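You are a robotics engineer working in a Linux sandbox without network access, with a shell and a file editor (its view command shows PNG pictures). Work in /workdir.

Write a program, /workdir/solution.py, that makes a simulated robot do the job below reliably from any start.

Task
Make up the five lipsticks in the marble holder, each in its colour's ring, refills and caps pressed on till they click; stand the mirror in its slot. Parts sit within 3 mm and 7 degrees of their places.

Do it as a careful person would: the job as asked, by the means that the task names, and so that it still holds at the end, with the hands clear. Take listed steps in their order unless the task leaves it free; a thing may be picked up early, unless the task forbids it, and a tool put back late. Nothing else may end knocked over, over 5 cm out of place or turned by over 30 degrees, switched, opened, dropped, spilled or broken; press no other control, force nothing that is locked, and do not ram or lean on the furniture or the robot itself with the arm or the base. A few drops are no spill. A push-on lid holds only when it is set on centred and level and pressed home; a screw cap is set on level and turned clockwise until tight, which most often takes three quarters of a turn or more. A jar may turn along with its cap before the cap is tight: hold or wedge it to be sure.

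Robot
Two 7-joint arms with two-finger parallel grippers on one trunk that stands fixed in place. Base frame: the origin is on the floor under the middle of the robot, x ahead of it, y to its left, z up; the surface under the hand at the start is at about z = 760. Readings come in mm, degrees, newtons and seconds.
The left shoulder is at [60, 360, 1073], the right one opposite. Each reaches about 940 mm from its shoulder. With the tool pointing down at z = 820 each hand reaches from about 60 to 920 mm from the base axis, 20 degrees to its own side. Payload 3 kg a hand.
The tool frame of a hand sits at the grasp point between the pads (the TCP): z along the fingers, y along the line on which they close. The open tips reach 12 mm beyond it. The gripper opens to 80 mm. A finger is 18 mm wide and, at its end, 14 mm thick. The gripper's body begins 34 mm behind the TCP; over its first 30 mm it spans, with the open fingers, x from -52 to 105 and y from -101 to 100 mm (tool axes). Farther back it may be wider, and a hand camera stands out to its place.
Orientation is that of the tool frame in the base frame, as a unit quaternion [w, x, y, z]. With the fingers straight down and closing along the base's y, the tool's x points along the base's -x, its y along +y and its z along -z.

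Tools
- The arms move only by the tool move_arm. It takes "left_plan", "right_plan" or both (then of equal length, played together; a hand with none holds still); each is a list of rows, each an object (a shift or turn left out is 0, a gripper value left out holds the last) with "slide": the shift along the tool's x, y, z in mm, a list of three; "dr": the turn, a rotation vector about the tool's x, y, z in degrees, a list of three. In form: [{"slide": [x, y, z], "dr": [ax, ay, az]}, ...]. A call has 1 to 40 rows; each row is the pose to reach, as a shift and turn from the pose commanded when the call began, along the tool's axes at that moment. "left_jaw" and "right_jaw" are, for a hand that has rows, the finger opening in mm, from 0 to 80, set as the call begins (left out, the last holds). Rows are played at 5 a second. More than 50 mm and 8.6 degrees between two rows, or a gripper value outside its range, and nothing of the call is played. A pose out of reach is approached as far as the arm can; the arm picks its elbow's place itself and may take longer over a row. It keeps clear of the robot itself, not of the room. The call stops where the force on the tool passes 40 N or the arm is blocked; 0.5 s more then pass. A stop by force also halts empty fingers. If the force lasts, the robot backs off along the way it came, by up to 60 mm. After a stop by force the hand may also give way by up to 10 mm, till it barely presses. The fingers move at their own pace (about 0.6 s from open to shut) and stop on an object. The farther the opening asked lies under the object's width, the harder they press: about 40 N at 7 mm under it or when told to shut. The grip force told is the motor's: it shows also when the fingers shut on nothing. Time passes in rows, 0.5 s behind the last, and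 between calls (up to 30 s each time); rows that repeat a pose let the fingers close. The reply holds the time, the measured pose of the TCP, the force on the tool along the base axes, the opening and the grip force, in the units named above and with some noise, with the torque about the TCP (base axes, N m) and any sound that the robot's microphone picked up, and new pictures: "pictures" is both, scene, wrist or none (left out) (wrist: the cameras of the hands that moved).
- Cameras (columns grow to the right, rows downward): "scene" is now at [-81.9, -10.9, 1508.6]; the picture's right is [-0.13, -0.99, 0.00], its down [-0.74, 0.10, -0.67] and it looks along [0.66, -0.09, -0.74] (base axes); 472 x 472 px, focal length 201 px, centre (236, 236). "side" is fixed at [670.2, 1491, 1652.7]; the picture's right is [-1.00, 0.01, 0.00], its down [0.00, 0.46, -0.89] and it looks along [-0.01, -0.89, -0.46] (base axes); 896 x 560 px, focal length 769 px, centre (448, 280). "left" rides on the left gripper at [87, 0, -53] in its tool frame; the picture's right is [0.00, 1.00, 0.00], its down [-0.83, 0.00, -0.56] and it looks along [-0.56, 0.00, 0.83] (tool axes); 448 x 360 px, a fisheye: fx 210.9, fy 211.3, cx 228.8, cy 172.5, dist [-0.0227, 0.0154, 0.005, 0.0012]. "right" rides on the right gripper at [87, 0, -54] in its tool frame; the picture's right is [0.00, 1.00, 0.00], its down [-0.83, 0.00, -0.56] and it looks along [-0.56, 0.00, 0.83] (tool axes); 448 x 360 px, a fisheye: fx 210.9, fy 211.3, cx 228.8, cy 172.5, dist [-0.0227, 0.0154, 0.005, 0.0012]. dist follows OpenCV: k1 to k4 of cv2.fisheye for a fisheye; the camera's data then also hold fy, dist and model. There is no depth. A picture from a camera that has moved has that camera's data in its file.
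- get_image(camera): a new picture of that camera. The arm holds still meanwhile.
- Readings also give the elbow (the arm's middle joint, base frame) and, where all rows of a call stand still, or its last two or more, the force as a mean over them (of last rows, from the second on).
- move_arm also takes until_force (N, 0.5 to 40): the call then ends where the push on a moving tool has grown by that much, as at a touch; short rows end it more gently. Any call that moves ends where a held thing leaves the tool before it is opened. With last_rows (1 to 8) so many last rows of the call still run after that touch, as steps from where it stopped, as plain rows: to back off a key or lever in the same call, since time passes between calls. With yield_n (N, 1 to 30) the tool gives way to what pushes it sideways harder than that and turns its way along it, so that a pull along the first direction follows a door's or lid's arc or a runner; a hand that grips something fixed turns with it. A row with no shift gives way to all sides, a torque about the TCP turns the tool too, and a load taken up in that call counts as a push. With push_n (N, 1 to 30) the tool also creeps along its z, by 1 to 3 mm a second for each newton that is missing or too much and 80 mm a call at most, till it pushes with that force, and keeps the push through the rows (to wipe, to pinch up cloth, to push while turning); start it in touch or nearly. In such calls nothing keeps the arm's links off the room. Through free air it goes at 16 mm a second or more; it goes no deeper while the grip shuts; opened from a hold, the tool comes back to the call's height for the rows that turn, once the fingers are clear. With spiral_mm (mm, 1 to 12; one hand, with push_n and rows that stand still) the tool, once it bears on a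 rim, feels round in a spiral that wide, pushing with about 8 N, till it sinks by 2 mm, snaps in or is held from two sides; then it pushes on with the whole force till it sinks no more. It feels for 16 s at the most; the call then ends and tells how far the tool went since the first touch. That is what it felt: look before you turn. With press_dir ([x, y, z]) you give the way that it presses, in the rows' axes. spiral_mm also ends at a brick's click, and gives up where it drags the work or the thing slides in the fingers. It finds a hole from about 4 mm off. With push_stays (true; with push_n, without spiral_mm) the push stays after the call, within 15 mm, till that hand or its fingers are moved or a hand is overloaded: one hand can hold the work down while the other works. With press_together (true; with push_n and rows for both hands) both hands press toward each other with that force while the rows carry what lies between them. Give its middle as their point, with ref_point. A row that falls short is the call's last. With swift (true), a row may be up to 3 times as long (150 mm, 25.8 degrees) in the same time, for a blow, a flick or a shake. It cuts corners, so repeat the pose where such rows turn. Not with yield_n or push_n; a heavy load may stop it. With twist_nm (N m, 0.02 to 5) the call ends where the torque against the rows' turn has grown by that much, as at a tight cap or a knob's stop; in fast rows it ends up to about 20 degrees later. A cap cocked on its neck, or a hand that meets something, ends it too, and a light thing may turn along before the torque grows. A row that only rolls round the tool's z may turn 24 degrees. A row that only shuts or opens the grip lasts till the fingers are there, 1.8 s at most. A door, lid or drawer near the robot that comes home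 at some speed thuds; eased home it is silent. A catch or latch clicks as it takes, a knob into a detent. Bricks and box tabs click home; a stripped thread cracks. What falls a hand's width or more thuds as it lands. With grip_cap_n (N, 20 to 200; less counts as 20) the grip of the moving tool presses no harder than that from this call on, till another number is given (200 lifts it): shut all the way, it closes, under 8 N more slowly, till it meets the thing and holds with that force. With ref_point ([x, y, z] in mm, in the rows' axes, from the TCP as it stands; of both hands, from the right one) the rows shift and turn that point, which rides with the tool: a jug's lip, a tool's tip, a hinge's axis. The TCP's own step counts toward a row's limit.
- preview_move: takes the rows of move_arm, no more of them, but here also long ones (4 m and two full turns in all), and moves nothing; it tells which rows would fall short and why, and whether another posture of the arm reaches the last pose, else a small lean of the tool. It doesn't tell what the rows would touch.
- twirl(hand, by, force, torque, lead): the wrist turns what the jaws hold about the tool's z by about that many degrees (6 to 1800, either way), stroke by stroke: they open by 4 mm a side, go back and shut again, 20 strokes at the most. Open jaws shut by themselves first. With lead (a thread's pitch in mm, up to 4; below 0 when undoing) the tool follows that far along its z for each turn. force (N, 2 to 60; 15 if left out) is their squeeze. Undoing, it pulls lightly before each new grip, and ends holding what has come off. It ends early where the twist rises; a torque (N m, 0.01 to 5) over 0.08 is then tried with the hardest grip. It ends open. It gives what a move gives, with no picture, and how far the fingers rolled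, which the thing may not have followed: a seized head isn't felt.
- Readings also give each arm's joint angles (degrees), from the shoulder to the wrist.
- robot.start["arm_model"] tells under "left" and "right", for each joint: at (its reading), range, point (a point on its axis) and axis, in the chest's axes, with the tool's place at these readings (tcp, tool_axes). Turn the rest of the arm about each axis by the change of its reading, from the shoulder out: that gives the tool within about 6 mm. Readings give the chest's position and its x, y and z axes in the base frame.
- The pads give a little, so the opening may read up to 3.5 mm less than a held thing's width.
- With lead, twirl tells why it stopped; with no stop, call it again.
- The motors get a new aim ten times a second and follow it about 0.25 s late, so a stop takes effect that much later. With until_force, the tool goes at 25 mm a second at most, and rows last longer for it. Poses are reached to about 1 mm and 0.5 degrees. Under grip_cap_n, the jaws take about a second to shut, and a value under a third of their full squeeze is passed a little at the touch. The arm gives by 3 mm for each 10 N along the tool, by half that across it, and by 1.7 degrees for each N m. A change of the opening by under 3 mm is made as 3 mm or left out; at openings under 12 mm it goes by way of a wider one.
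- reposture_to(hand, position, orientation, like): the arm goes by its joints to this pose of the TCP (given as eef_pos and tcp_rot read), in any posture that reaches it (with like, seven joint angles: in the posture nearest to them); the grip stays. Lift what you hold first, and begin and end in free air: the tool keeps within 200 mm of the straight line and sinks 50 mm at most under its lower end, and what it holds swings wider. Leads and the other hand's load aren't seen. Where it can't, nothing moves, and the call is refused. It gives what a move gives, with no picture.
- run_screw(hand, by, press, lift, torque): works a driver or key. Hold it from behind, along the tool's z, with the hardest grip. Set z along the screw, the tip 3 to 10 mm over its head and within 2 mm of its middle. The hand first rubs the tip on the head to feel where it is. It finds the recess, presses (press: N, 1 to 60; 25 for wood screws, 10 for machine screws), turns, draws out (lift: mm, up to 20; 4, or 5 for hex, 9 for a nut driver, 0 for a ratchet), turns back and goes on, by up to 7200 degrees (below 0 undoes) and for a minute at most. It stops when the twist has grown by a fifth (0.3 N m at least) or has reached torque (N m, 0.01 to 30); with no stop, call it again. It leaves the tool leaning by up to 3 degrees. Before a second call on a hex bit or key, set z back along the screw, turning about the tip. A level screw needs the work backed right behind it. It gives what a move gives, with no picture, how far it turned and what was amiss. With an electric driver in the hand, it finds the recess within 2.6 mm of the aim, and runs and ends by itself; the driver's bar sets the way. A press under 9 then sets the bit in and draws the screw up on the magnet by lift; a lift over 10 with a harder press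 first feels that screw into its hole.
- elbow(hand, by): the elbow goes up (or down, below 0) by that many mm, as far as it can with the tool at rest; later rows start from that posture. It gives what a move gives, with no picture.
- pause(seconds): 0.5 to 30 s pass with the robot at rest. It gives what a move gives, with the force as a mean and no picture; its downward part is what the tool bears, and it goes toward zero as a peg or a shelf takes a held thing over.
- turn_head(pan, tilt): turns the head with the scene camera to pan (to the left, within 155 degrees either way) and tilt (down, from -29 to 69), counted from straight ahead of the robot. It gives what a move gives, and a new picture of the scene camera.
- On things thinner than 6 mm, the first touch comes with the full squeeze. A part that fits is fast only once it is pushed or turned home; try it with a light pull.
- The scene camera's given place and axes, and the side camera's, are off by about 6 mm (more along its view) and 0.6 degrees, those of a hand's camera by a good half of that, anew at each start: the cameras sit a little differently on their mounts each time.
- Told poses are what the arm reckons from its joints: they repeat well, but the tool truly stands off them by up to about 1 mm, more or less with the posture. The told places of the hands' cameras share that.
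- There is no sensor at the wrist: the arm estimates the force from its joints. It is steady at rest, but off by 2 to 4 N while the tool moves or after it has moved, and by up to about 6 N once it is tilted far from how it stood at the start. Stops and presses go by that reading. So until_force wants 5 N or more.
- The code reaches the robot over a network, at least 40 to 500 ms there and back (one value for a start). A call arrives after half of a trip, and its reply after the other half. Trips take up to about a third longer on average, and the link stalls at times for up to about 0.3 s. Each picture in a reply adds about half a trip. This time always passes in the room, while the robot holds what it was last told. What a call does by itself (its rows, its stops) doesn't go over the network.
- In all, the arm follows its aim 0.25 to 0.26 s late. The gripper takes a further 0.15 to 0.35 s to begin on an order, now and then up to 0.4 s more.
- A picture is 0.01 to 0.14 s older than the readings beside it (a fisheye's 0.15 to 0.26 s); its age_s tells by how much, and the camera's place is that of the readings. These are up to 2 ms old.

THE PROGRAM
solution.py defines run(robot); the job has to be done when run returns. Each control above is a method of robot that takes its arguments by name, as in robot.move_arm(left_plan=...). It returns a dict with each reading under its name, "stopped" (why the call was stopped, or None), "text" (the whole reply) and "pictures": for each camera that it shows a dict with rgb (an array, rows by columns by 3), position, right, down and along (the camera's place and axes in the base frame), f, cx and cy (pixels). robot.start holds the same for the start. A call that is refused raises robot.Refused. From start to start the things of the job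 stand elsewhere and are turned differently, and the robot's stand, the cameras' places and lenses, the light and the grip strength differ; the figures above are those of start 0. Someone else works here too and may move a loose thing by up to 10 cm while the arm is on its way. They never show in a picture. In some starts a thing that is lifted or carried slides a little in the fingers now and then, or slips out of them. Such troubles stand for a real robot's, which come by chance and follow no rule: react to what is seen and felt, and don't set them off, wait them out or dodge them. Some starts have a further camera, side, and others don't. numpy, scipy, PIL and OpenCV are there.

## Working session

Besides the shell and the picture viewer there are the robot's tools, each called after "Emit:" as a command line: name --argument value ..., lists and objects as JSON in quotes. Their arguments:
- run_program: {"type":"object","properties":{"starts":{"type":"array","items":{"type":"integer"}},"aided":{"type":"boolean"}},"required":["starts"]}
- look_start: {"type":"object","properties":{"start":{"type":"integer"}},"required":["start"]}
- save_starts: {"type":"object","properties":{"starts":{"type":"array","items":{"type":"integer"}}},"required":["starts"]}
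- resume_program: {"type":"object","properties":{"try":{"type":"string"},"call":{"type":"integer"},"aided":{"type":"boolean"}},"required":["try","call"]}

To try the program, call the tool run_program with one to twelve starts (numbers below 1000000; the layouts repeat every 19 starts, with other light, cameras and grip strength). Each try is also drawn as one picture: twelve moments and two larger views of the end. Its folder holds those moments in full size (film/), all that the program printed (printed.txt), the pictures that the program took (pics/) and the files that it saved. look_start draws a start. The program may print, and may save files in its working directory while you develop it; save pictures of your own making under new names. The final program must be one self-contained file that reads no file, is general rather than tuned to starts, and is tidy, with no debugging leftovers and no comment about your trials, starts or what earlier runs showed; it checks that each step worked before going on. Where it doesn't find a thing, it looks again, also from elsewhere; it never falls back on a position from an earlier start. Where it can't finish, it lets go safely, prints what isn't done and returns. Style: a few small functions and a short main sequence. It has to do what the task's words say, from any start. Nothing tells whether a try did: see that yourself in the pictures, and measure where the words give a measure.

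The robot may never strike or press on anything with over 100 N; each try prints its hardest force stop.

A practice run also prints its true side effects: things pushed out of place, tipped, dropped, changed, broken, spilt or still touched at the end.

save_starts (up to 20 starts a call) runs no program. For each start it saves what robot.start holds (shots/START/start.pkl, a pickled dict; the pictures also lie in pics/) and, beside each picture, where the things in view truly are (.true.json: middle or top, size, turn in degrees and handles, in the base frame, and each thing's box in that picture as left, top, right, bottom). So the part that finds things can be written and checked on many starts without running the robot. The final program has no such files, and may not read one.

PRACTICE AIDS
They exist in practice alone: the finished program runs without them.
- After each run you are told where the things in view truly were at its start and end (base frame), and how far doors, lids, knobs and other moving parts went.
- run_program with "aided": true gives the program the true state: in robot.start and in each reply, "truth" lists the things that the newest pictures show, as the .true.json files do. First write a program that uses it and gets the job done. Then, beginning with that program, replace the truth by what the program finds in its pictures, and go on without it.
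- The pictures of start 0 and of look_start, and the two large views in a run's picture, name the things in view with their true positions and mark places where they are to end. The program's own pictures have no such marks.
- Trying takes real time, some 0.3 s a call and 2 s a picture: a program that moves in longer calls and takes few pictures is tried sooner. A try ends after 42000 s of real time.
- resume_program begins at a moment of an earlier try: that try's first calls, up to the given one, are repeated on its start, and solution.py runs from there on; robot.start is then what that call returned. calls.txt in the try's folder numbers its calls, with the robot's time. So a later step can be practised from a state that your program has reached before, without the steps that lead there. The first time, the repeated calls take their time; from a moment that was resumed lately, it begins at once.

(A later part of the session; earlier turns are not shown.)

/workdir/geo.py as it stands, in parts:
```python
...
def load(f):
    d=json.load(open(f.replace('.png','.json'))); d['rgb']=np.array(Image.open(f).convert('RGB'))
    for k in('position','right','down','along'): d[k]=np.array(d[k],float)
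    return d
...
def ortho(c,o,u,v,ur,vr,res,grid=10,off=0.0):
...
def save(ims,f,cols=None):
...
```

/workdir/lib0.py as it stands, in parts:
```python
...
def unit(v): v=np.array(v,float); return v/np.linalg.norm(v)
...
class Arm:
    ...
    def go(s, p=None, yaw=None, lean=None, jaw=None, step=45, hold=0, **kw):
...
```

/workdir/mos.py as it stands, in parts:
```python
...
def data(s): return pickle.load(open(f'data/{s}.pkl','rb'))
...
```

View /workdir/v/a.png

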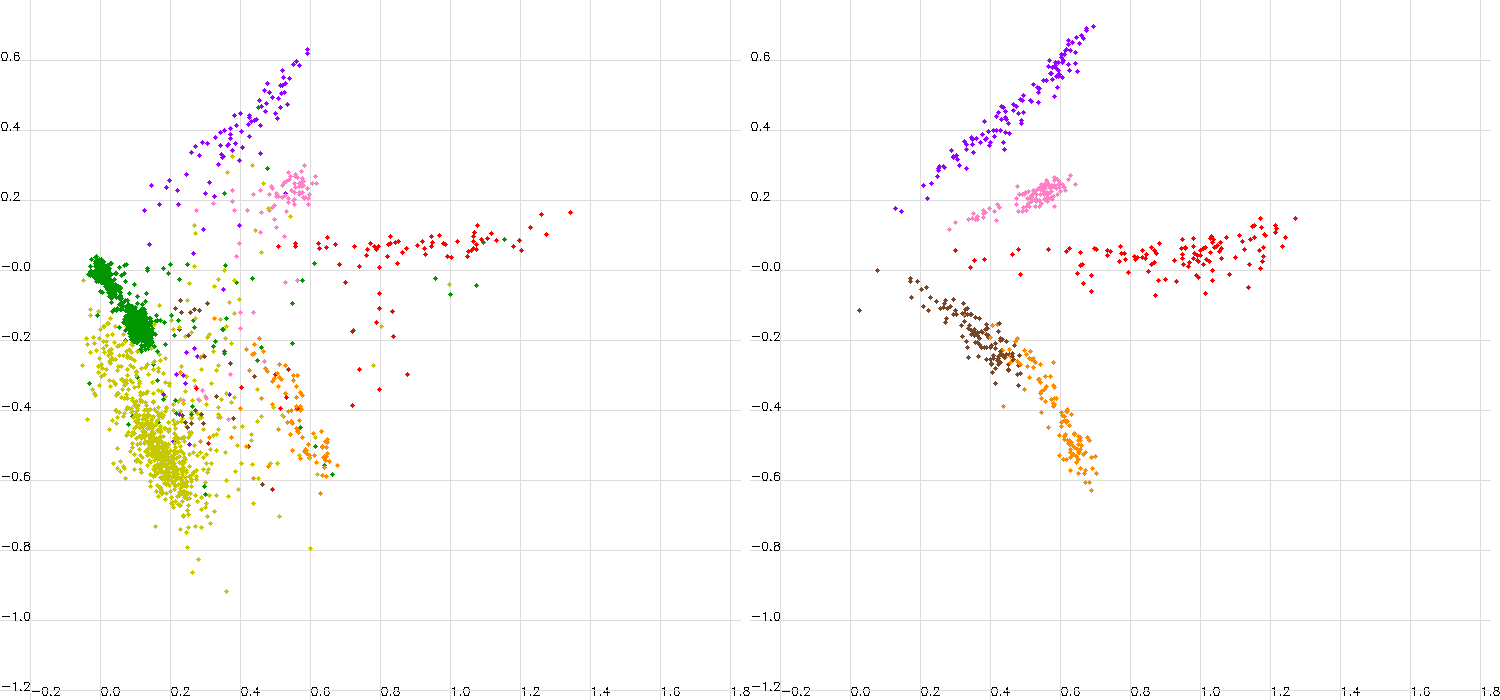

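```bash
cd /workdir && ls && cat lib0.py && cat geo.py && cat solution.py
```

```text
__pycache__
col.py
data
geo.py
lib0.py
mos.py
pics
runs
sheet.py
shots
solution.py
start0
truth.py
v
import numpy as np, os, time, pickle
from scipy.spatial.transform import Rotation as Rot
Z=np.array([0,0,1.])
def unit(v): v=np.array(v,float); return v/np.linalg.norm(v)
def frame(yaw,lean=(0,0)):
    """lean: degrees the fingers point toward base x,y"""
    return Rot.from_rotvec([lean[1],-lean[0],0],degrees=True).as_matrix()@Rot.from_euler('z',yaw,degrees=True).as_matrix() @ np.diag([-1.,1,-1])
LOG=open('log.txt','w')
class Arm:
    def __init__(s, robot, side):
        s.robot, s.side = robot, side; s.s=1 if side=='left' else -1
        s.update(robot.start); s.cp=s.p; s.sync()
    def sync(s):
        z=s.R[:,2]; ang=np.degrees(np.arctan2(np.hypot(*z[:2]),-z[2])); s.lean=z[:2]/(np.hypot(*z[:2])+1e-9)*ang
        x=frame(0,s.lean).T@s.R[:,0]; yaw=-np.degrees(np.arctan2(x[1],x[0]))
        q=s.r[s.side+'_joint angles']; guess=s.s*(q[6]-q[0]-q[2])
        s.yaw=guess+(yaw-guess+180)%360-180; s.cp=s.p
    def update(s, r):
        s.r = r
        s.p = np.array(r[s.side+'_eef_pos'], float)
        w,x,y,z = r[s.side+'_tcp_rot']
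        s.R = Rot.from_quat([x,y,z,w]).as_matrix()
    def go(s, p=None, yaw=None, lean=None, jaw=None, step=45, hold=0, **kw):
        p=s.cp if p is None else np.array(p,float); yaw=s.yaw if yaw is None else yaw; lean=s.lean if lean is None else np.array(lean,float)
        n=int(max(1,np.ceil(np.linalg.norm(p-s.cp)/step),np.ceil(np.hypot(yaw-s.yaw,np.linalg.norm(lean-s.lean))/8)))
        R0=frame(s.yaw,s.lean)
        rows=[{'slide':list(R0.T@(p-s.cp)*t),'dr':list(Rot.from_matrix(R0.T@frame(s.yaw+(yaw-s.yaw)*t,s.lean+(lean-s.lean)*t)).as_rotvec(degrees=True))} for t in np.arange(1,n+1)/n]
        if 'pictures' in kw: hold=max(hold,2)
        rows+=rows[-1:]*hold
        a={s.side+'_plan':rows}
        if jaw is not None: a[s.side+'_jaw']=jaw
        r=s.robot.move_arm(**a,**kw); s.update(r)
        s.cp,s.yaw,s.lean=p,yaw,lean
        err=s.p-s.cp; ea=Rot.from_matrix(s.R@frame(yaw,lean).T).as_rotvec(degrees=True)
        if r['stopped'] or np.linalg.norm(err)>4 or 'push_n' in kw: s.sync()
        extra=[l for l in r['text'].split('\n') if not l.startswith(('left_','right_','chest','head','clock','left joints','right joints','pictures'))]
        print(s.side[0],np.round(p,1),'err',err.round(1),ea.round(1),'t',r['clock'],'F',r[s.side+'_contact_force'],'open',r[s.side+'_opening'],r[s.side+'_finger_force'],'q7',round(r[s.side+'_joint angles'][6]),*extra,file=LOG,flush=True)
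        return r
import numpy as np, cv2, json
from PIL import Image
def load(f):
    d=json.load(open(f.replace('.png','.json'))); d['rgb']=np.array(Image.open(f).convert('RGB'))
    for k in('position','right','down','along'): d[k]=np.array(d[k],float)
    return d
def project(c,P):
    q=(np.asarray(P,float)-c['position'])@np.array([c['right'],c['down'],c['along']]).T
    if c.get('model')=='fisheye':
        r=np.hypot(q[...,0],q[...,1])+1e-9; t=np.arctan2(r,q[...,2]); k=c['dist']
        s=t*(1+t**2*(k[0]+t**2*(k[1]+t**2*(k[2]+t**2*k[3]))))/r
    else: s=1/q[...,2]
    return np.stack([c['f']*q[...,0]*s+c['cx'],c.get('fy',c['f'])*q[...,1]*s+c['cy']],-1)
def ortho(c,o,u,v,ur,vr,res,grid=10,off=0.0):
    o,u,v=[np.array(a,float) for a in(o,u,v)]
    U,V=np.meshgrid(np.arange(*ur,res),np.arange(*vr,res))
    px=(project(c,o+U[...,None]*u+V[...,None]*v)+off).astype(np.float32)
    im=cv2.remap(c['rgb'],px[...,0],px[...,1],cv2.INTER_CUBIC)
    if grid:
        ov=im.copy()
        for a in range(int(np.ceil(ur[0]/grid))*grid,int(ur[1]),grid):
            x=int(round((a-ur[0])/res)); cv2.line(ov,(x,0),(x,im.shape[0]),(0,255,255),1)
            cv2.putText(im,str(a),(x+1,10),0,.35,(0,255,0)); cv2.putText(ov,str(a),(x+1,10),0,.35,(0,255,0))
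        for a in range(int(np.ceil(vr[0]/grid))*grid,int(vr[1]),grid):
            y=int(round((a-vr[0])/res)); cv2.line(ov,(0,y),(im.shape[1],y),(0,255,255),1)
            cv2.putText(im,str(a),(0,y-1),0,.35,(0,255,0)); cv2.putText(ov,str(a),(0,y-1),0,.35,(0,255,0))
        im=cv2.addWeighted(im,.72,ov,.28,0)
    return im
def save(ims,f,cols=None):
    if not isinstance(ims,list): ims=[ims]
    cols=cols or len(ims)
    h=max(i.shape[0] for i in ims);w=max(i.shape[1] for i in ims)
    W=np.zeros((h*((len(ims)+cols-1)//cols),w*cols,3),np.uint8)
    for i,m in enumerate(ims):
        if m.ndim==2: m=np.dstack([m]*3)
        W[(i//cols)*h:(i//cols)*h+m.shape[0],(i%cols)*w:(i%cols)*w+m.shape[1]]=m
    Image.fromarray(W).save(f)
def rays(c,px):
    px=np.asarray(px,float)
    x=(px[...,0]-c['cx'])/c['f']; y=(px[...,1]-c['cy'])/c.get('fy',c['f'])
    if c.get('model')=='fisheye':
        d=np.hypot(x,y)+1e-9; t=d.copy(); k=c['dist']
        for _ in range(8): t=d/(1+t**2*(k[0]+t**2*(k[1]+t**2*(k[2]+t**2*k[3]))))
        q=np.stack([x/d*np.sin(t),y/d*np.sin(t),np.cos(t)],-1)
    else: q=np.stack([x,y,np.ones_like(x)],-1)
    return q@np.array([c['right'],c['down'],c['along']])
def onplane(c,px,z):
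    d=rays(c,px); return c['position']+d*((z-c['position'][2])/d[...,2])[...,None]
import sys; sys.path.insert(0,'/workdir')
from lib0 import *
import json
W=dict(pictures='wrist')
def run(robot):
    L,Rr=Arm(robot,'left'),Arm(robot,'right')
    T={t['name']:t for t in robot.start['truth']}
    for r in (robot.get_image(camera='side'),robot.get_image(camera='scene')):
        T.update({t['name']:t for t in r['truth']})
    h=np.array(T['lipstick holder']['centre']); h[2]=0
    out={'truth':T,'views':[]}
    def look(A,tag,*a,**k):
        r=A.go(*a,**k,**W); out['views'].append(dict(r['pictures'][A.side],tag=tag,side=A.side,tcp=A.p,R=A.R,opening=r[A.side+'_opening']))
    for A in(L,Rr): A.go(h+[0,A.s*300,1070])
    for A in(L,Rr):
        look(A,'cal',h+[0,0,990],0)
        look(A,'cal',h+[0,0,890],A.s*-130)
        look(A,'cal',h+[0,0,890],A.s*-50)
        look(A,'cal',h+[0,0,890],A.s*30)
        A.go(h+[0,0,990],0)
        for x,y,z in[(110,130,1000),(-40,130,980),(-40,280,980),(110,280,1000),(110,430,1070),(-40,430,1070)]:
            look(A,'survey',h+[x,A.s*y,z],0)
    pickle.dump(out,open('data.pkl','wb'))
```

```bash
cd /workdir && cat truth.py mos.py sheet.py col.py && python3 -c "
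import pickle
d=pickle.load(open('data/0.pkl','rb'))
for k,v in d['truth'].items(): print(k,v)
print(d['views'][0].keys())
"
```

```text
import json,glob,sys
def things(s):
    d={}
    for f in sorted(glob.glob(f'shots/{s}/pics/*.true.json')):
        for t in json.load(open(f))['things']:
            d[t['name']]=t
    return d
if __name__=='__main__':
  for s in map(int,sys.argv[1:]):
    d=things(s)
    print('---',s,len(d))
    for n in sorted(d,key=lambda n:(n.split()[-1],n)):
        t=d[n]; print('  ',n.ljust(26),t['centre'],t['size'],t['yaw'],t['tilt'],t['foot_top_z'],{k:v for k,v in t.items() if k not in('name','centre','size','yaw','tilt','foot_top_z','box')})
from geo import *
import pickle,sys
def data(s): return pickle.load(open(f'data/{s}.pkl','rb'))
if __name__=='__main__':
  ims=[]
  for s in map(int,sys.argv[1:]):
    d=data(s); m=np.array(d['truth']['two-sided mirror']['centre'])
    row=[]
    for side,cy in(('right',m[1]),('left',m[1]+620)):
        o=np.array([m[0]-50,cy,770])
        v=min([v for v in d['views'] if v['tag']=='survey' and v['side']==side],key=lambda v:np.linalg.norm(v['position']-o+[60,0,0]))
        im=ortho(v,o,[0,1,0],[1,0,0],(-190,200),(-135,150),0.9,0); cv2.putText(im,str(s),(3,15),0,.6,(0,255,0),2); ims.append(im)
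  save(ims,'v/a.png',4)
import sys
from PIL import Image, ImageDraw
def sheet(files,out,cols=2,scale=2,crop=None):
    ims=[]
    for f in files:
        im=Image.open(f).convert('RGB')
        if crop: im=im.crop(crop)
        im=im.resize((int(im.width*scale),int(im.height*scale)),Image.LANCZOS)
        ImageDraw.Draw(im).text((2,2),f.split('/')[-1],fill=(0,255,0))
        ims.append(im)
    w=max(i.width for i in ims);h=max(i.height for i in ims)
    W=Image.new('RGB',(w*cols,h*((len(ims)+cols-1)//cols)))
    for i,m in enumerate(ims): W.paste(m,((i%cols)*w,(i//cols)*h))
    W.save(out)
if __name__=='__main__':
    out,cols,scale,crop=sys.argv[1],int(sys.argv[2]),float(sys.argv[3]),sys.argv[4]
    sheet(sys.argv[5:],out,cols,scale,None if crop=='-' else tuple(map(int,crop.split(','))))
from mos import *
pts=[]
def px(v,P):
    p=project(v,P); 
    if not(20<p[0]<428 and 10<p[1]<225) or np.hypot(p[0]-229,p[1]-172)>190: return None
    return cv2.getRectSubPix(v['rgb'].astype(np.float32),(1,1),tuple(map(float,p)))[0,0]
for s in range(19):
    d=data(s); T=d['truth']; h=T['lipstick holder']; t=np.radians(h['yaw']); u=np.array([np.cos(t),np.sin(t),0]); w=np.array([np.sin(t),-np.cos(t),0]); hc=np.array(h['centre'])+[0,0,13]
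    for side in('left','right'):
        V=[v for v in d['views'] if v['side']==side]
        mar=[px(v,hc+a*u-20*w) for v in V[1:4] for a in(-100,-80,-60,60,80,100)]; mar=np.median([m for m in mar if m is not None],0)
        wood=np.median(np.vstack([ortho(v,hc-[0,0,26],[1,0,0],[0,1,0],(-60,60),(-150,150),4,0).reshape(-1,3) for v in V[:1]]),0)
        if s<8: print(s,side,mar.round(),np.log(mar/mar[1]).round(2)[[0,2]],wood,np.log(wood/wood[1]/mar*mar[1]).round(2)[[0,2]])
        def add(n,c):
            if c is not None: pts.append((n,c,mar,wood))
        for v in V[1:4]:
            for i,c in enumerate(['red','pink','orange','purple','brown']):
                # ring: most saturated sample across the ring
                cs=[px(v,hc+(i-2)*44*u+(10+r)*w) for r in np.arange(11,21,1.)]
                cs=[c for c in cs if c is not None]
                if cs: add(c+' ring',max(cs,key=lambda c:np.ptp(np.log((c+1)/mar))))
        for v in V[4:]:
            for n,t in T.items():
                c=np.array(t['centre']); k=n.split()[-1]
                if np.linalg.norm(c[:2]-v['position'][:2])>190: continue
                if k=='cap': add(n.split()[0],px(v,c))
                if k=='case' and np.linalg.norm(c[:2]-v['position'][:2])>130: add(n.split()[0],px(v,c-[0,0,10]))
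                if k=='refill' and t['tilt']>80:
                    for o in([0,0,0],[2,2,0],[-2,2,0]): add('gold',px(v,c+o))
            for k in range(12):
                add('wood',px(v,hc+[np.random.uniform(-60,100),np.random.choice([-1,1])*np.random.uniform(110,150),-26]))
C=dict(red=(255,0,0),pink=(255,130,200),orange=(255,140,0),purple=(150,0,255),brown=(120,70,40),gold=(200,200,0),wood=(0,150,0))
im=np.full((700,1500,3),255,np.uint8)
for o in(0,750):
  for a in np.arange(-.2,1.81,.2): cv2.line(im,(o+int(100+a*350),0),(o+int(100+a*350),700),(220,220,220)); cv2.putText(im,f'{a:.1f}',(o+int(100+a*350),695),0,.4,(0,0,0))
  for a in np.arange(-1.2,.81,.2): cv2.line(im,(o,int(270-a*350)),(o+740,int(270-a*350)),(220,220,220)); cv2.putText(im,f'{a:.1f}',(o,int(270-a*350)),0,.4,(0,0,0))
for n,c,mar,wood in pts:
    l=np.log((c+3)/mar); o=750 if 'ring' in n else 0
    cv2.circle(im,(o+int(100+(l[0]-l[1])*350),int(270-(l[2]-l[1])*350)),2,C[n.split()[0]],-1)
save(im,'v/a.png')
lipstick holder {'name': 'lipstick holder', 'centre': [543.0, -139.0, 773.0], 'size': [235.0, 85.0, 26.0], 'yaw': 148.0, 'tilt': 0, 'foot_top_z': [760.0, 786.0]}
red lipstick case {'name': 'red lipstick case', 'centre': [525.0, 207.0, 785.0], 'size': [22.0, 22.0, 41.0], 'yaw': -147.0, 'tilt': 0, 'foot_top_z': [765.0, 806.0]}
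pink lipstick case {'name': 'pink lipstick case', 'centre': [666.0, -489.0, 780.0], 'size': [22.0, 22.0, 41.0], 'yaw': -96.0, 'tilt': 0, 'foot_top_z': [760.0, 801.0]}
orange lipstick case {'name': 'orange lipstick case', 'centre': [600.0, 182.0, 785.0], 'size': [22.0, 22.0, 41.0], 'yaw': -158.0, 'tilt': 0, 'foot_top_z': [765.0, 806.0]}
purple lipstick case {'name': 'purple lipstick case', 'centre': [511.0, -524.0, 785.0], 'size': [22.0, 22.0, 41.0], 'yaw': 88.0, 'tilt': 0, 'foot_top_z': [765.0, 806.0]}
brown lipstick case {'name': 'brown lipstick case', 'centre': [603.0, 236.0, 785.0], 'size': [22.0, 22.0, 41.0], 'yaw': 25.0, 'tilt': 0, 'foot_top_z': [765.0, 806.0]}
two-sided mirror {'name': 'two-sided mirror', 'centre': [596.0, -426.0, 807.0], 'size': [80.0, 5.0, 85.0], 'yaw': -96.0, 'tilt': 0, 'foot_top_z': [765.0, 850.0]}
red lipstick refill {'name': 'red lipstick refill', 'centre': [482.0, -519.0, 773.0], 'size': [16.0, 16.0, 46.0], 'yaw': 40.0, 'tilt': 90, 'foot_top_z': [763.0, 783.0]}
pink lipstick refill {'name': 'pink lipstick refill', 'centre': [662.0, 277.0, 768.0], 'size': [16.0, 16.0, 46.0], 'yaw': -9.0, 'tilt': 90, 'foot_top_z': [758.0, 778.0]}
orange lipstick refill {'name': 'orange lipstick refill', 'centre': [588.0, -322.0, 773.0], 'size': [16.0, 16.0, 46.0], 'yaw': -61.0, 'tilt': 90, 'foot_top_z': [762.0, 784.0]}
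purple lipstick refill {'name': 'purple lipstick refill', 'centre': [485.0, 238.0, 773.0], 'size': [16.0, 16.0, 46.0], 'yaw': 2.0, 'tilt': 90, 'foot_top_z': [763.0, 783.0]}
brown lipstick refill {'name': 'brown lipstick refill', 'centre': [460.0, 178.0, 768.0], 'size': [16.0, 16.0, 46.0], 'yaw': -159.0, 'tilt': 90, 'foot_top_z': [758.0, 778.0]}
red lipstick cap {'name': 'red lipstick cap', 'centre': [579.0, 391.0, 771.0], 'size': [22.0, 22.0, 54.0], 'yaw': -163.0, 'tilt': 90, 'foot_top_z': [760.0, 782.0]}
pink lipstick cap {'name': 'pink lipstick cap', 'centre': [479.0, -373.0, 776.0], 'size': [22.0, 22.0, 54.0], 'yaw': 63.0, 'tilt': 90, 'foot_top_z': [765.0, 787.0]}
orange lipstick cap {'name': 'orange lipstick cap', 'centre': [649.0, 343.0, 771.0], 'size': [22.0, 22.0, 54.0], 'yaw': 86.0, 'tilt': 90, 'foot_top_z': [760.0, 783.0]}
purple lipstick cap {'name': 'purple lipstick cap', 'centre': [584.0, -498.0, 776.0], 'size': [22.0, 22.0, 54.0], 'yaw': -125.0, 'tilt': 90, 'foot_top_z': [765.0, 787.0]}
dict_keys(['position', 'right', 'down', 'along', 'f', 'cx', 'cy', 'fy', 'dist', 'model', 'age_s', 'rgb', 'tag', 'side', 'tcp', 'R', 'opening'])
```

```bash
cd /workdir && python3 mos.py 0 1 2 3 && ls runs | tail -5 && cat runs/006_start0/log.txt | head -40
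```

```text
008_start15
008_start16
008_start17
008_start18
009_start13
r [ 480. -380. 1000.] err [-0.2 -0.3  0.3] [ 0.1 -0.2  0. ] t 1.1 F [-0.1, 0.9, -0.2] open 80.0 0.0 q7 -2
l [603. 236. 860.] err [-0.2 -0.1  0.5] [-0.1 -0.1 -0.2] t 3.5 F [-0.6, -1.9, 0.9] open 36.2 0.0 q7 12
l [603. 236. 795.] err [-0.2  0.2 -0.3] [ 0.  -0.2 -0.2] t 5.7 F [0.4, -0.5, 1.7] open 36.2 0.0 q7 11
l [603. 236. 795.] err [-0.2  0.1 -0.2] [ 0.  -0.2 -0.2] t 8.5 F [0.6, -0.6, 1.8] open 20.6 40.3 q7 11
l [603. 236. 900.] err [-0.5  0.4 -0.5] [ 0.  -0.1 -0.2] t 10.1 F [1.6, -0.6, 0.8] open 20.6 40.3 q7 12
l [473.7 -83.9 860. ] err [ 0.2 -0.  -0.3] [-0.2  0.2  0.1] t 12.9 F [0.4, -1.5, 1.0] open 20.6 40.2 q7 20
l [473.7 -83.9 822. ] err [-0.2  0.3 -0.1] [-0.2  0.1  0.1] t 14.5 F [0.1, -1.0, 2.1] open 20.6 40.0 q7 21
l [473.7 -83.9 790. ] err [ 0.4 -0.2  8.5] [-0.1  0.   0.2] t 17.1 F [0.6, -1.5, 2.5] open 20.6 39.9 q7 22 stops so far: 1, the hardest at 40 N stopped in row 8 (left hand): the force on the tool passed its limit at 40 N (the readings are from after the stop); the commanded pose is now the measured one
l [474.1 -84.1 798.5] err [0.1 0.1 0. ] [-0.  0. -0.] t 18.9 F [0.4, -1.6, 2.0] open 33.6 0.0 q7 22 stops so far: 1, the hardest at 40 N
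l [473.7 -83.9 900. ] err [0.1 0.8 0.2] [-0.  0. -0.] t 20.7 F [0.7, -1.1, 0.2] open 33.6 0.0 q7 20 stops so far: 1, the hardest at 40 N
l [454.9 192.1 873.5] err [ 0.   0.1 -0.5] [-0.  -0.2 -0.1] t 23.1 F [0.3, -1.9, 1.7] open 29.6 0.2 q7 -47 stops so far: 1, the hardest at 40 N
l [454.9 192.1 813.5] err [0.4 0.4 0.2] [ 0.1 -0.2  0.1] t 24.8 F [1.0, -1.2, 1.3] open 29.6 0.0 q7 -42 stops so far: 1, the hardest at 40 N
l [454.9 192.1 773.5] err [-0.1  0.4  9.9] [ 0.1 -0.3  0.1] t 27.3 F [0.3, -0.2, 3.0] open 29.6 0.0 q7 -40 stops so far: 1, the hardest at 40 N stopped in row 4 (left hand): the force on the tool changed by as much as was asked; the commanded pose now lies on the row's line, as far along as the tool got
l [454.8 192.5 783.4] err [ 1.5 -0.1  4.9] [-0.2 -0.  -0. ] t 30.1 F [0.3, 0.2, 13.1] open 0.0 30.8 q7 -41 stops so far: 1, the hardest at 40 N
l [454.9 192.1 903.5] err [-1.2 -0.3 -4.8] [0.2 0.3 0. ] t 32.1 F [0.4, -1.2, -0.5] open 0.0 30.9 q7 -48 stops so far: 1, the hardest at 40 N
r [ 500.   -84.9 1014.9] err [-0.7 -0.5  0.2] [-0.1 -0.   0.1] t 34.5 F [-1.2, -0.4, 0.8] open 26.4 0.0 q7 -24 stops so far: 1, the hardest at 40 N
l [500.   0. 930.] err [ 0.7 -0.2  0.1] [-0.1 -0.1 -0.1] t 37.1 F [-0.5, -1.6, 1.6] open 0.0 31.5 q7 -122 stops so far: 1, the hardest at 40 N
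r [500.  -46.3 968.5] err [-1.2 -0.3 -0.7] [-0.1 -0.   0.1] t 38.9 F [-1.0, -0.7, 2.1] open 26.4 0.0 q7 -29 stops so far: 1, the hardest at 40 N
r [500.  -20.2 942.4] err [-0.6  0.3 -0.7] [-0.1 -0.1  0.1] t 40.9 F [0.4, -0.1, 2.3] open 26.4 0.1 q7 -32 stops so far: 1, the hardest at 40 N
r [500.  -20.2 942.4] err [-0.6  0.2 -0.7] [-0.1 -0.1  0.1] t 43.7 F [0.5, -0.2, 2.4] open 0.0 28.4 q7 -32 stops so far: 1, the hardest at 40 N
l [500.   0. 930.] err [ 0.5 -0.2  0. ] [-0.  -0.1 -0.1] t 45.9 F [-0.4, -1.3, 2.1] open 35.0 0.1 q7 -122 stops so far: 1, the hardest at 40 N
l [500.   31.8 898.2] err [ 0.2 -0.   0.4] [-0.  -0.1 -0.1] t 47.5 F [0.0, -2.2, 1.0] open 35.0 0.0 q7 -129 stops so far: 1, the hardest at 40 N
r [500.  -20.2 942.4] err [-0.6  0.2 -0.7] [-0.1 -0.1  0.1] t 49.1 F [0.8, -0.5, 1.8] open 0.0 29.2 q7 -32 stops so far: 1, the hardest at 40 N
l [ 480.  300. 1000.] err [ 0.7  0.6 -0.7] [-0.2  0.  -0.1] t 52.8 F [1.0, -2.0, 0.7] open 35.0 0.1 q7 4 stops so far: 1, the hardest at 40 N
r [473.7 -83.9 900. ] err [-0.5  0.3 -0.5] [-0.1  0.  -0.2] t 55.4 F [-0.8, 0.9, -0.1] open 0.0 28.7 q7 65 stops so far: 1, the hardest at 40 N
r [473.7 -83.9 850. ] err [ 0.  -0.1 -0.2] [ 0.   0.  -0.2] t 57.2 F [0.3, 0.1, -0.2] open 0.0 28.8 q7 64 stops so far: 1, the hardest at 40 N
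r [473.7 -83.9 820. ] err [-0.4  0.5  1.2] [ 0.   0.  -0.2] t 60.2 F [-0.4, -0.5, 3.2] open 0.0 29.1 q7 64 stops so far: 1, the hardest at 40 N
```

View /workdir/v/a.png

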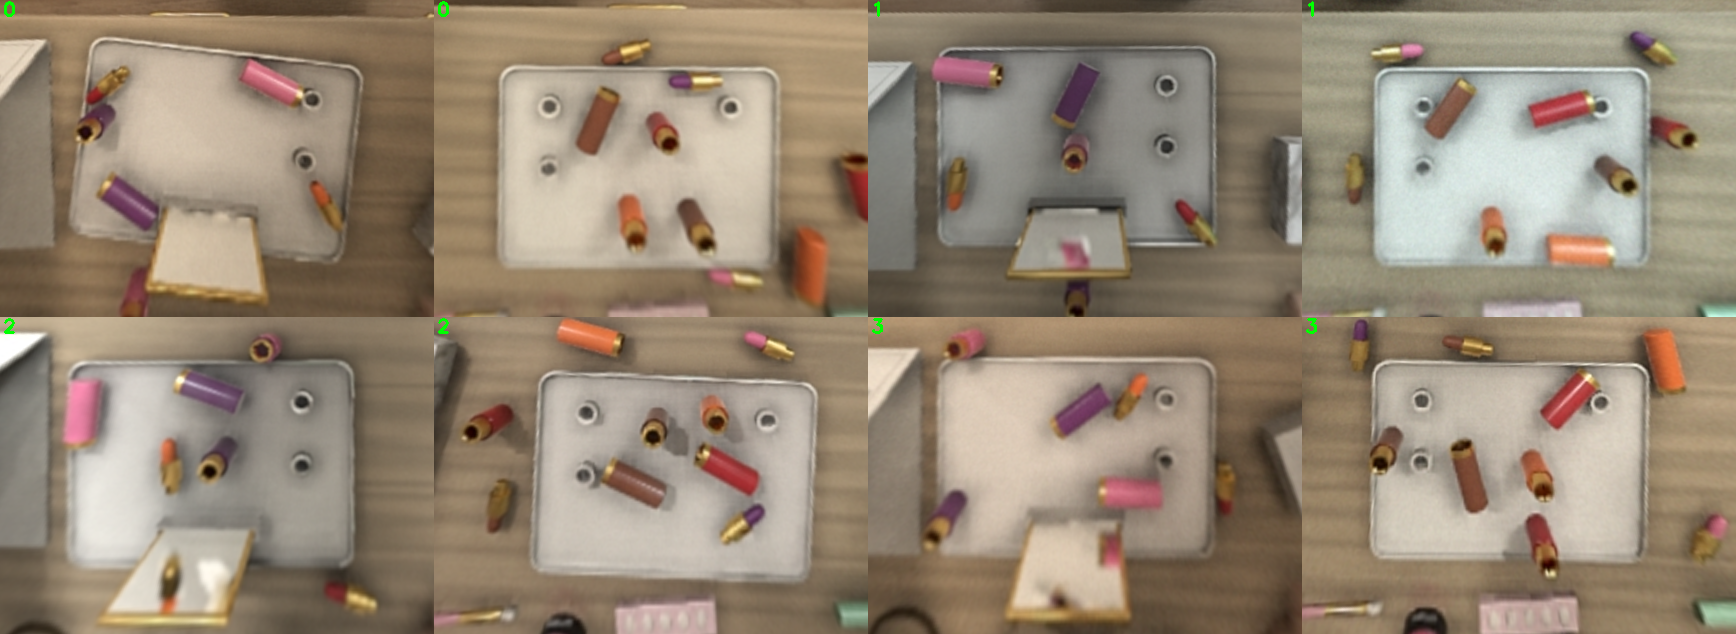

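View /workdir/start0/pics/000_side.png

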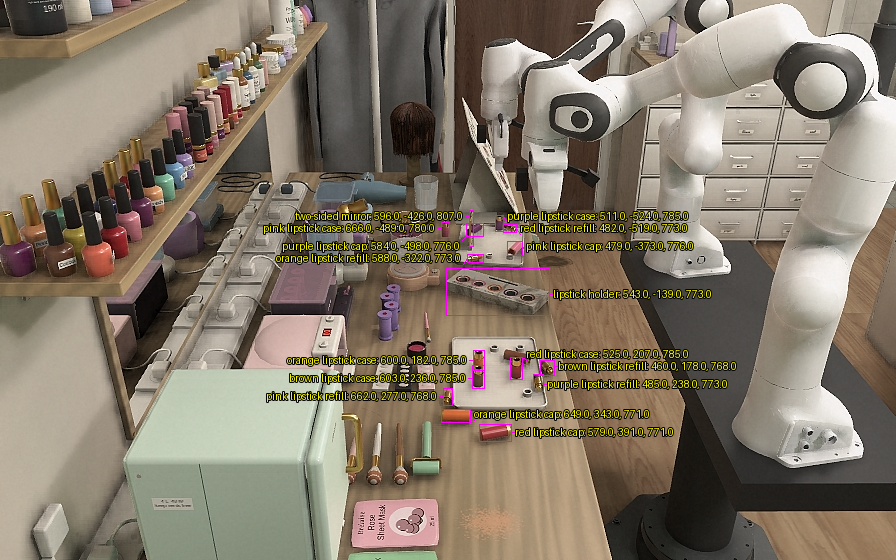

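```bash
cd /workdir && python3 - <<'E'
from mos import *
d=data(2); T=d['truth']
for k,t in T.items(): print(k,t['centre'],t['yaw'],t['tilt'])
ims=[]
for n in ['pink lipstick refill','orange lipstick cap','purple lipstick refill','purple lipstick cap']:
    c=np.array(T[n]['centre'])
    v=min([v for v in d['views'] if v['tag']=='survey'],key=lambda v:np.linalg.norm(v['position']-c+[40,0,0]))
    ims.append(ortho(v,c,[1,0,0],[0,1,0],(-40,40),(-40,40),0.2,10))
save(ims,'v/a.png')
E
```

```text
lipstick holder [507.0, 46.0, 773.0] 164.0 0
red lipstick case [473.0, 158.0, 780.0] -27.0 0
pink lipstick case [410.0, -280.0, 780.0] -167.0 0
orange lipstick case [464.0, 351.0, 785.0] -172.0 0
purple lipstick case [501.0, -318.0, 785.0] 138.0 0
brown lipstick case [475.0, 302.0, 785.0] 40.0 0
two-sided mirror [568.0, -330.0, 807.0] -90.0 0
red lipstick refill [630.0, -208.0, 768.0] -35.0 90
pink lipstick refill [408.0, 402.0, 768.0] -114.0 90
orange lipstick refill [513.0, -364.0, 773.0] 95.0 90
purple lipstick refill [565.0, 378.0, 773.0] 130.0 90
brown lipstick refill [553.0, 159.0, 768.0] -10.0 90
red lipstick cap [515.0, 363.0, 776.0] -119.0 90
pink lipstick cap [465.0, -437.0, 776.0] -6.0 90
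orange lipstick cap [401.0, 244.0, 771.0] 75.0 90
purple lipstick cap [448.0, -328.0, 776.0] -109.0 90
```

View /workdir/v/a.png

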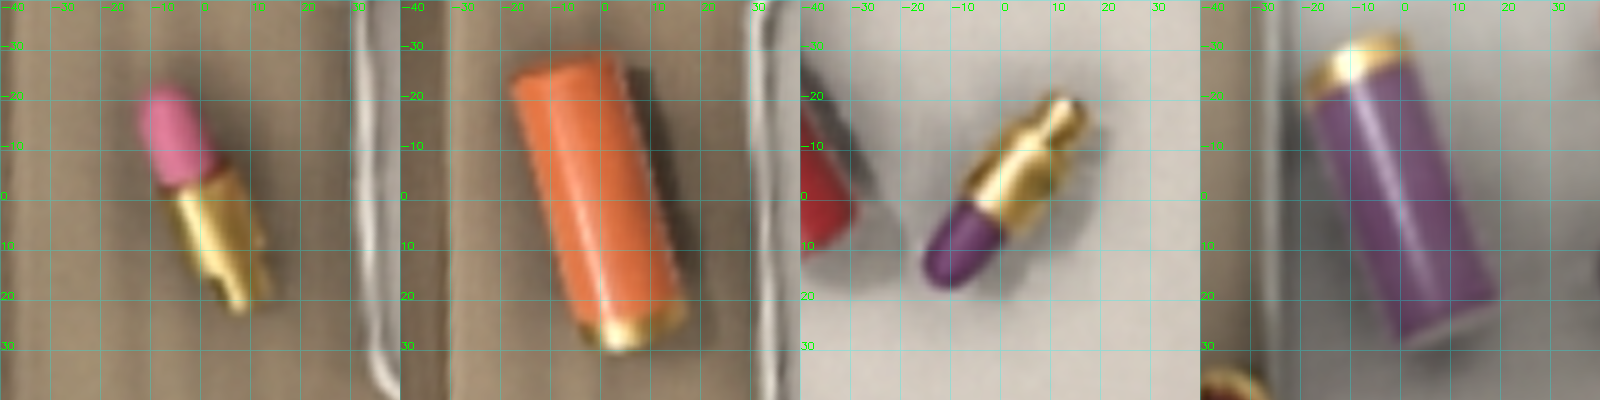

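```bash
cd /workdir && cp solution.py collect.py && cat > solution.py <<'E'
import sys; sys.path.insert(0,'/workdir')
from lib0 import *
W=dict(pictures='wrist')
def near(y,ref,per=360): return ref+(y-ref+per/2)%per-per/2
def run(robot):
    L,Rr=Arm(robot,'left'),Arm(robot,'right')
    h=np.array([507,46,0.]); t=np.radians(164); u=np.array([np.cos(t),np.sin(t),0]); v=np.array([np.sin(t),-np.cos(t),0])
    ring=lambda i:h+(i-2)*44*u+10*v
    yh=164-180
    def park(A): A.go([450,A.s*300,1000],0,(0,0))
    def case(A,p,z0,i,yaw):
        p=np.array([*p,0.])
        A.go(p+Z*900,yaw,jaw=34); A.go(p+Z*(z0+32),step=25); A.go(jaw=0,hold=6,grip_cap_n=40); A.go(p+Z*900)
        A.go(ring(i)+Z*900,yh); A.go(ring(i)+Z*824,**W); A.go(ring(i)+Z*803,step=5); A.go(ring(i)+Z*798,step=1,until_force=6)
        A.go(jaw=32,hold=4); A.go(ring(i)+Z*900); park(A)
    def lying(G,T,c,ang,back,zf,w,off,d,i,ztop,zseat):
        a=np.array([np.cos(np.radians(ang)),np.sin(np.radians(ang)),0]); p=np.array([*c,0.])-a*back
        G.go(p+Z*880,near(ang,G.s*-45),jaw=w+10); G.go(p+Z*(zf+14),step=25); G.go(jaw=0,hold=6,grip_cap_n=40); G.go(p+Z*900,**W)
        s=T.s; H=np.array([470,0,940.]); a=unit([0,s,1]); z1=unit([0,s,-1])
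        T.go(H+z1*off+a*90,0,(0,-s*45),jaw=w+12)
        G.go(H,s*90,(0,s*45))
        T.go(H+z1*off+a*70,**W); T.go(H+z1*off+a*d,step=15,**W); T.go(jaw=0,hold=6,grip_cap_n=40)
        G.go(jaw=w+12,hold=4); G.go(H-z1*50); T.go(**W); park(G)
        T.go(ring(i)+Z*940,yh,(0,0)); T.go(ring(i)+Z*(ztop+6),**W)
        T.go(ring(i)+Z*(zseat+3),step=2,until_force=6)
        for k in range(7): T.go(T.cp-Z*1.5,hold=2)
        T.go(T.p+Z*0.5,**W)
        T.go(jaw=w+12,hold=4); T.go(ring(i)+Z*900,**W); park(T)
    park(L); park(Rr)
    case(Rr,(410,-280),760,1,90)
    case(L,(464,351),765,2,0)
    # refill: giver TCP at s=6, taker TCP at s=28
    lying(L,Rr,(408,402),-114,17,760,16.4,5.8,22,1,809+28,809+19)
    # cap: giver TCP at s=6, taker TCP at s=42
    lying(L,Rr,(401,244),-105,21,760,22,3,36,2,809+42,798+42)
    m=np.array([568,-330,0.]); A=Rr
    A.go(m+Z*920,90,jaw=24); A.go(m+Z*842,step=25); A.go(jaw=0,hold=6,grip_cap_n=40); A.go(m+Z*960,**W)
    sl=h-30.5*v
    A.go(sl+Z*960,yh); A.go(sl+Z*(786+77+6),**W); A.go(sl+Z*840,step=2,until_force=6); A.go(jaw=20,hold=4); A.go(sl+Z*950,**W)
    park(A)
E
```

```text
(no output)
```

Emit:
run_program --starts '[2]' --aided true

```text
start 2: the program ran to its end; ended at 174 s after 88 calls; force stops 0; side effects: none; picture: runs/010_start2/film.png
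truly, at the start (base frame, mm): lipstick holder middle [507.0, 46.0, 773.0], turned 164.0 degrees; red lipstick case middle [473.0, 158.0, 780.0], turned -27.0 degrees; pink lipstick case middle [410.0, -280.0, 780.0], turned -167.0 degrees; orange lipstick case middle [464.0, 351.0, 785.0], turned -172.0 degrees; purple lipstick case middle [501.0, -318.0, 785.0], turned 138.0 degrees; brown lipstick case middle [475.0, 302.0, 785.0], turned 40.0 degrees; two-sided mirror middle [568.0, -330.0, 807.0], turned -90.0 degrees; red lipstick refill middle [630.0, -208.0, 768.0], turned -35.0 degrees; pink lipstick refill middle [408.0, 402.0, 768.0], turned -114.0 degrees; orange lipstick refill middle [513.0, -364.0, 773.0], turned 95.0 degrees; purple lipstick refill middle [565.0, 378.0, 773.0], turned 130.0 degrees; brown lipstick refill middle [553.0, 159.0, 768.0], turned -10.0 degrees; red lipstick cap middle [515.0, 363.0, 776.0], turned -119.0 degrees; pink lipstick cap middle [465.0, -437.0, 776.0], turned -6.0 degrees; orange lipstick cap middle [401.0, 244.0, 771.0], turned 75.0 degrees; purple lipstick cap middle [448.0, -328.0, 776.0], turned -109.0 degrees
truly, at the end (base frame, mm): lipstick holder middle [507.0, 46.0, 773.0], turned 164.0 degrees; red lipstick case middle [473.0, 158.0, 780.0], turned -27.0 degrees; pink lipstick case middle [553.0, 43.0, 788.0], turned 85.0 degrees; orange lipstick case middle [510.0, 55.0, 788.0], turned 173.0 degrees; purple lipstick case middle [501.0, -318.0, 785.0], turned 138.0 degrees; brown lipstick case middle [471.0, 303.0, 785.0], turned 39.0 degrees; two-sided mirror middle [500.0, 18.0, 811.0], turned 164.0 degrees; red lipstick refill middle [630.0, -208.0, 768.0], turned -35.0 degrees; pink lipstick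 refill middle [553.0, 43.0, 823.0], turned 70.0 degrees; orange lipstick refill middle [513.0, -364.0, 773.0], turned 95.0 degrees; purple lipstick refill middle [561.0, 378.0, 773.0], turned -143.0 degrees; brown lipstick refill middle [553.0, 159.0, 768.0], turned -10.0 degrees; red lipstick cap middle [513.0, 364.0, 776.0], turned -29.0 degrees; pink lipstick cap middle [465.0, -437.0, 776.0], turned -101.0 degrees; orange lipstick cap middle [510.0, 55.0, 826.0], turned 81.0 degrees; purple lipstick cap middle [448.0, -328.0, 776.0], turned -109.0 degrees
```

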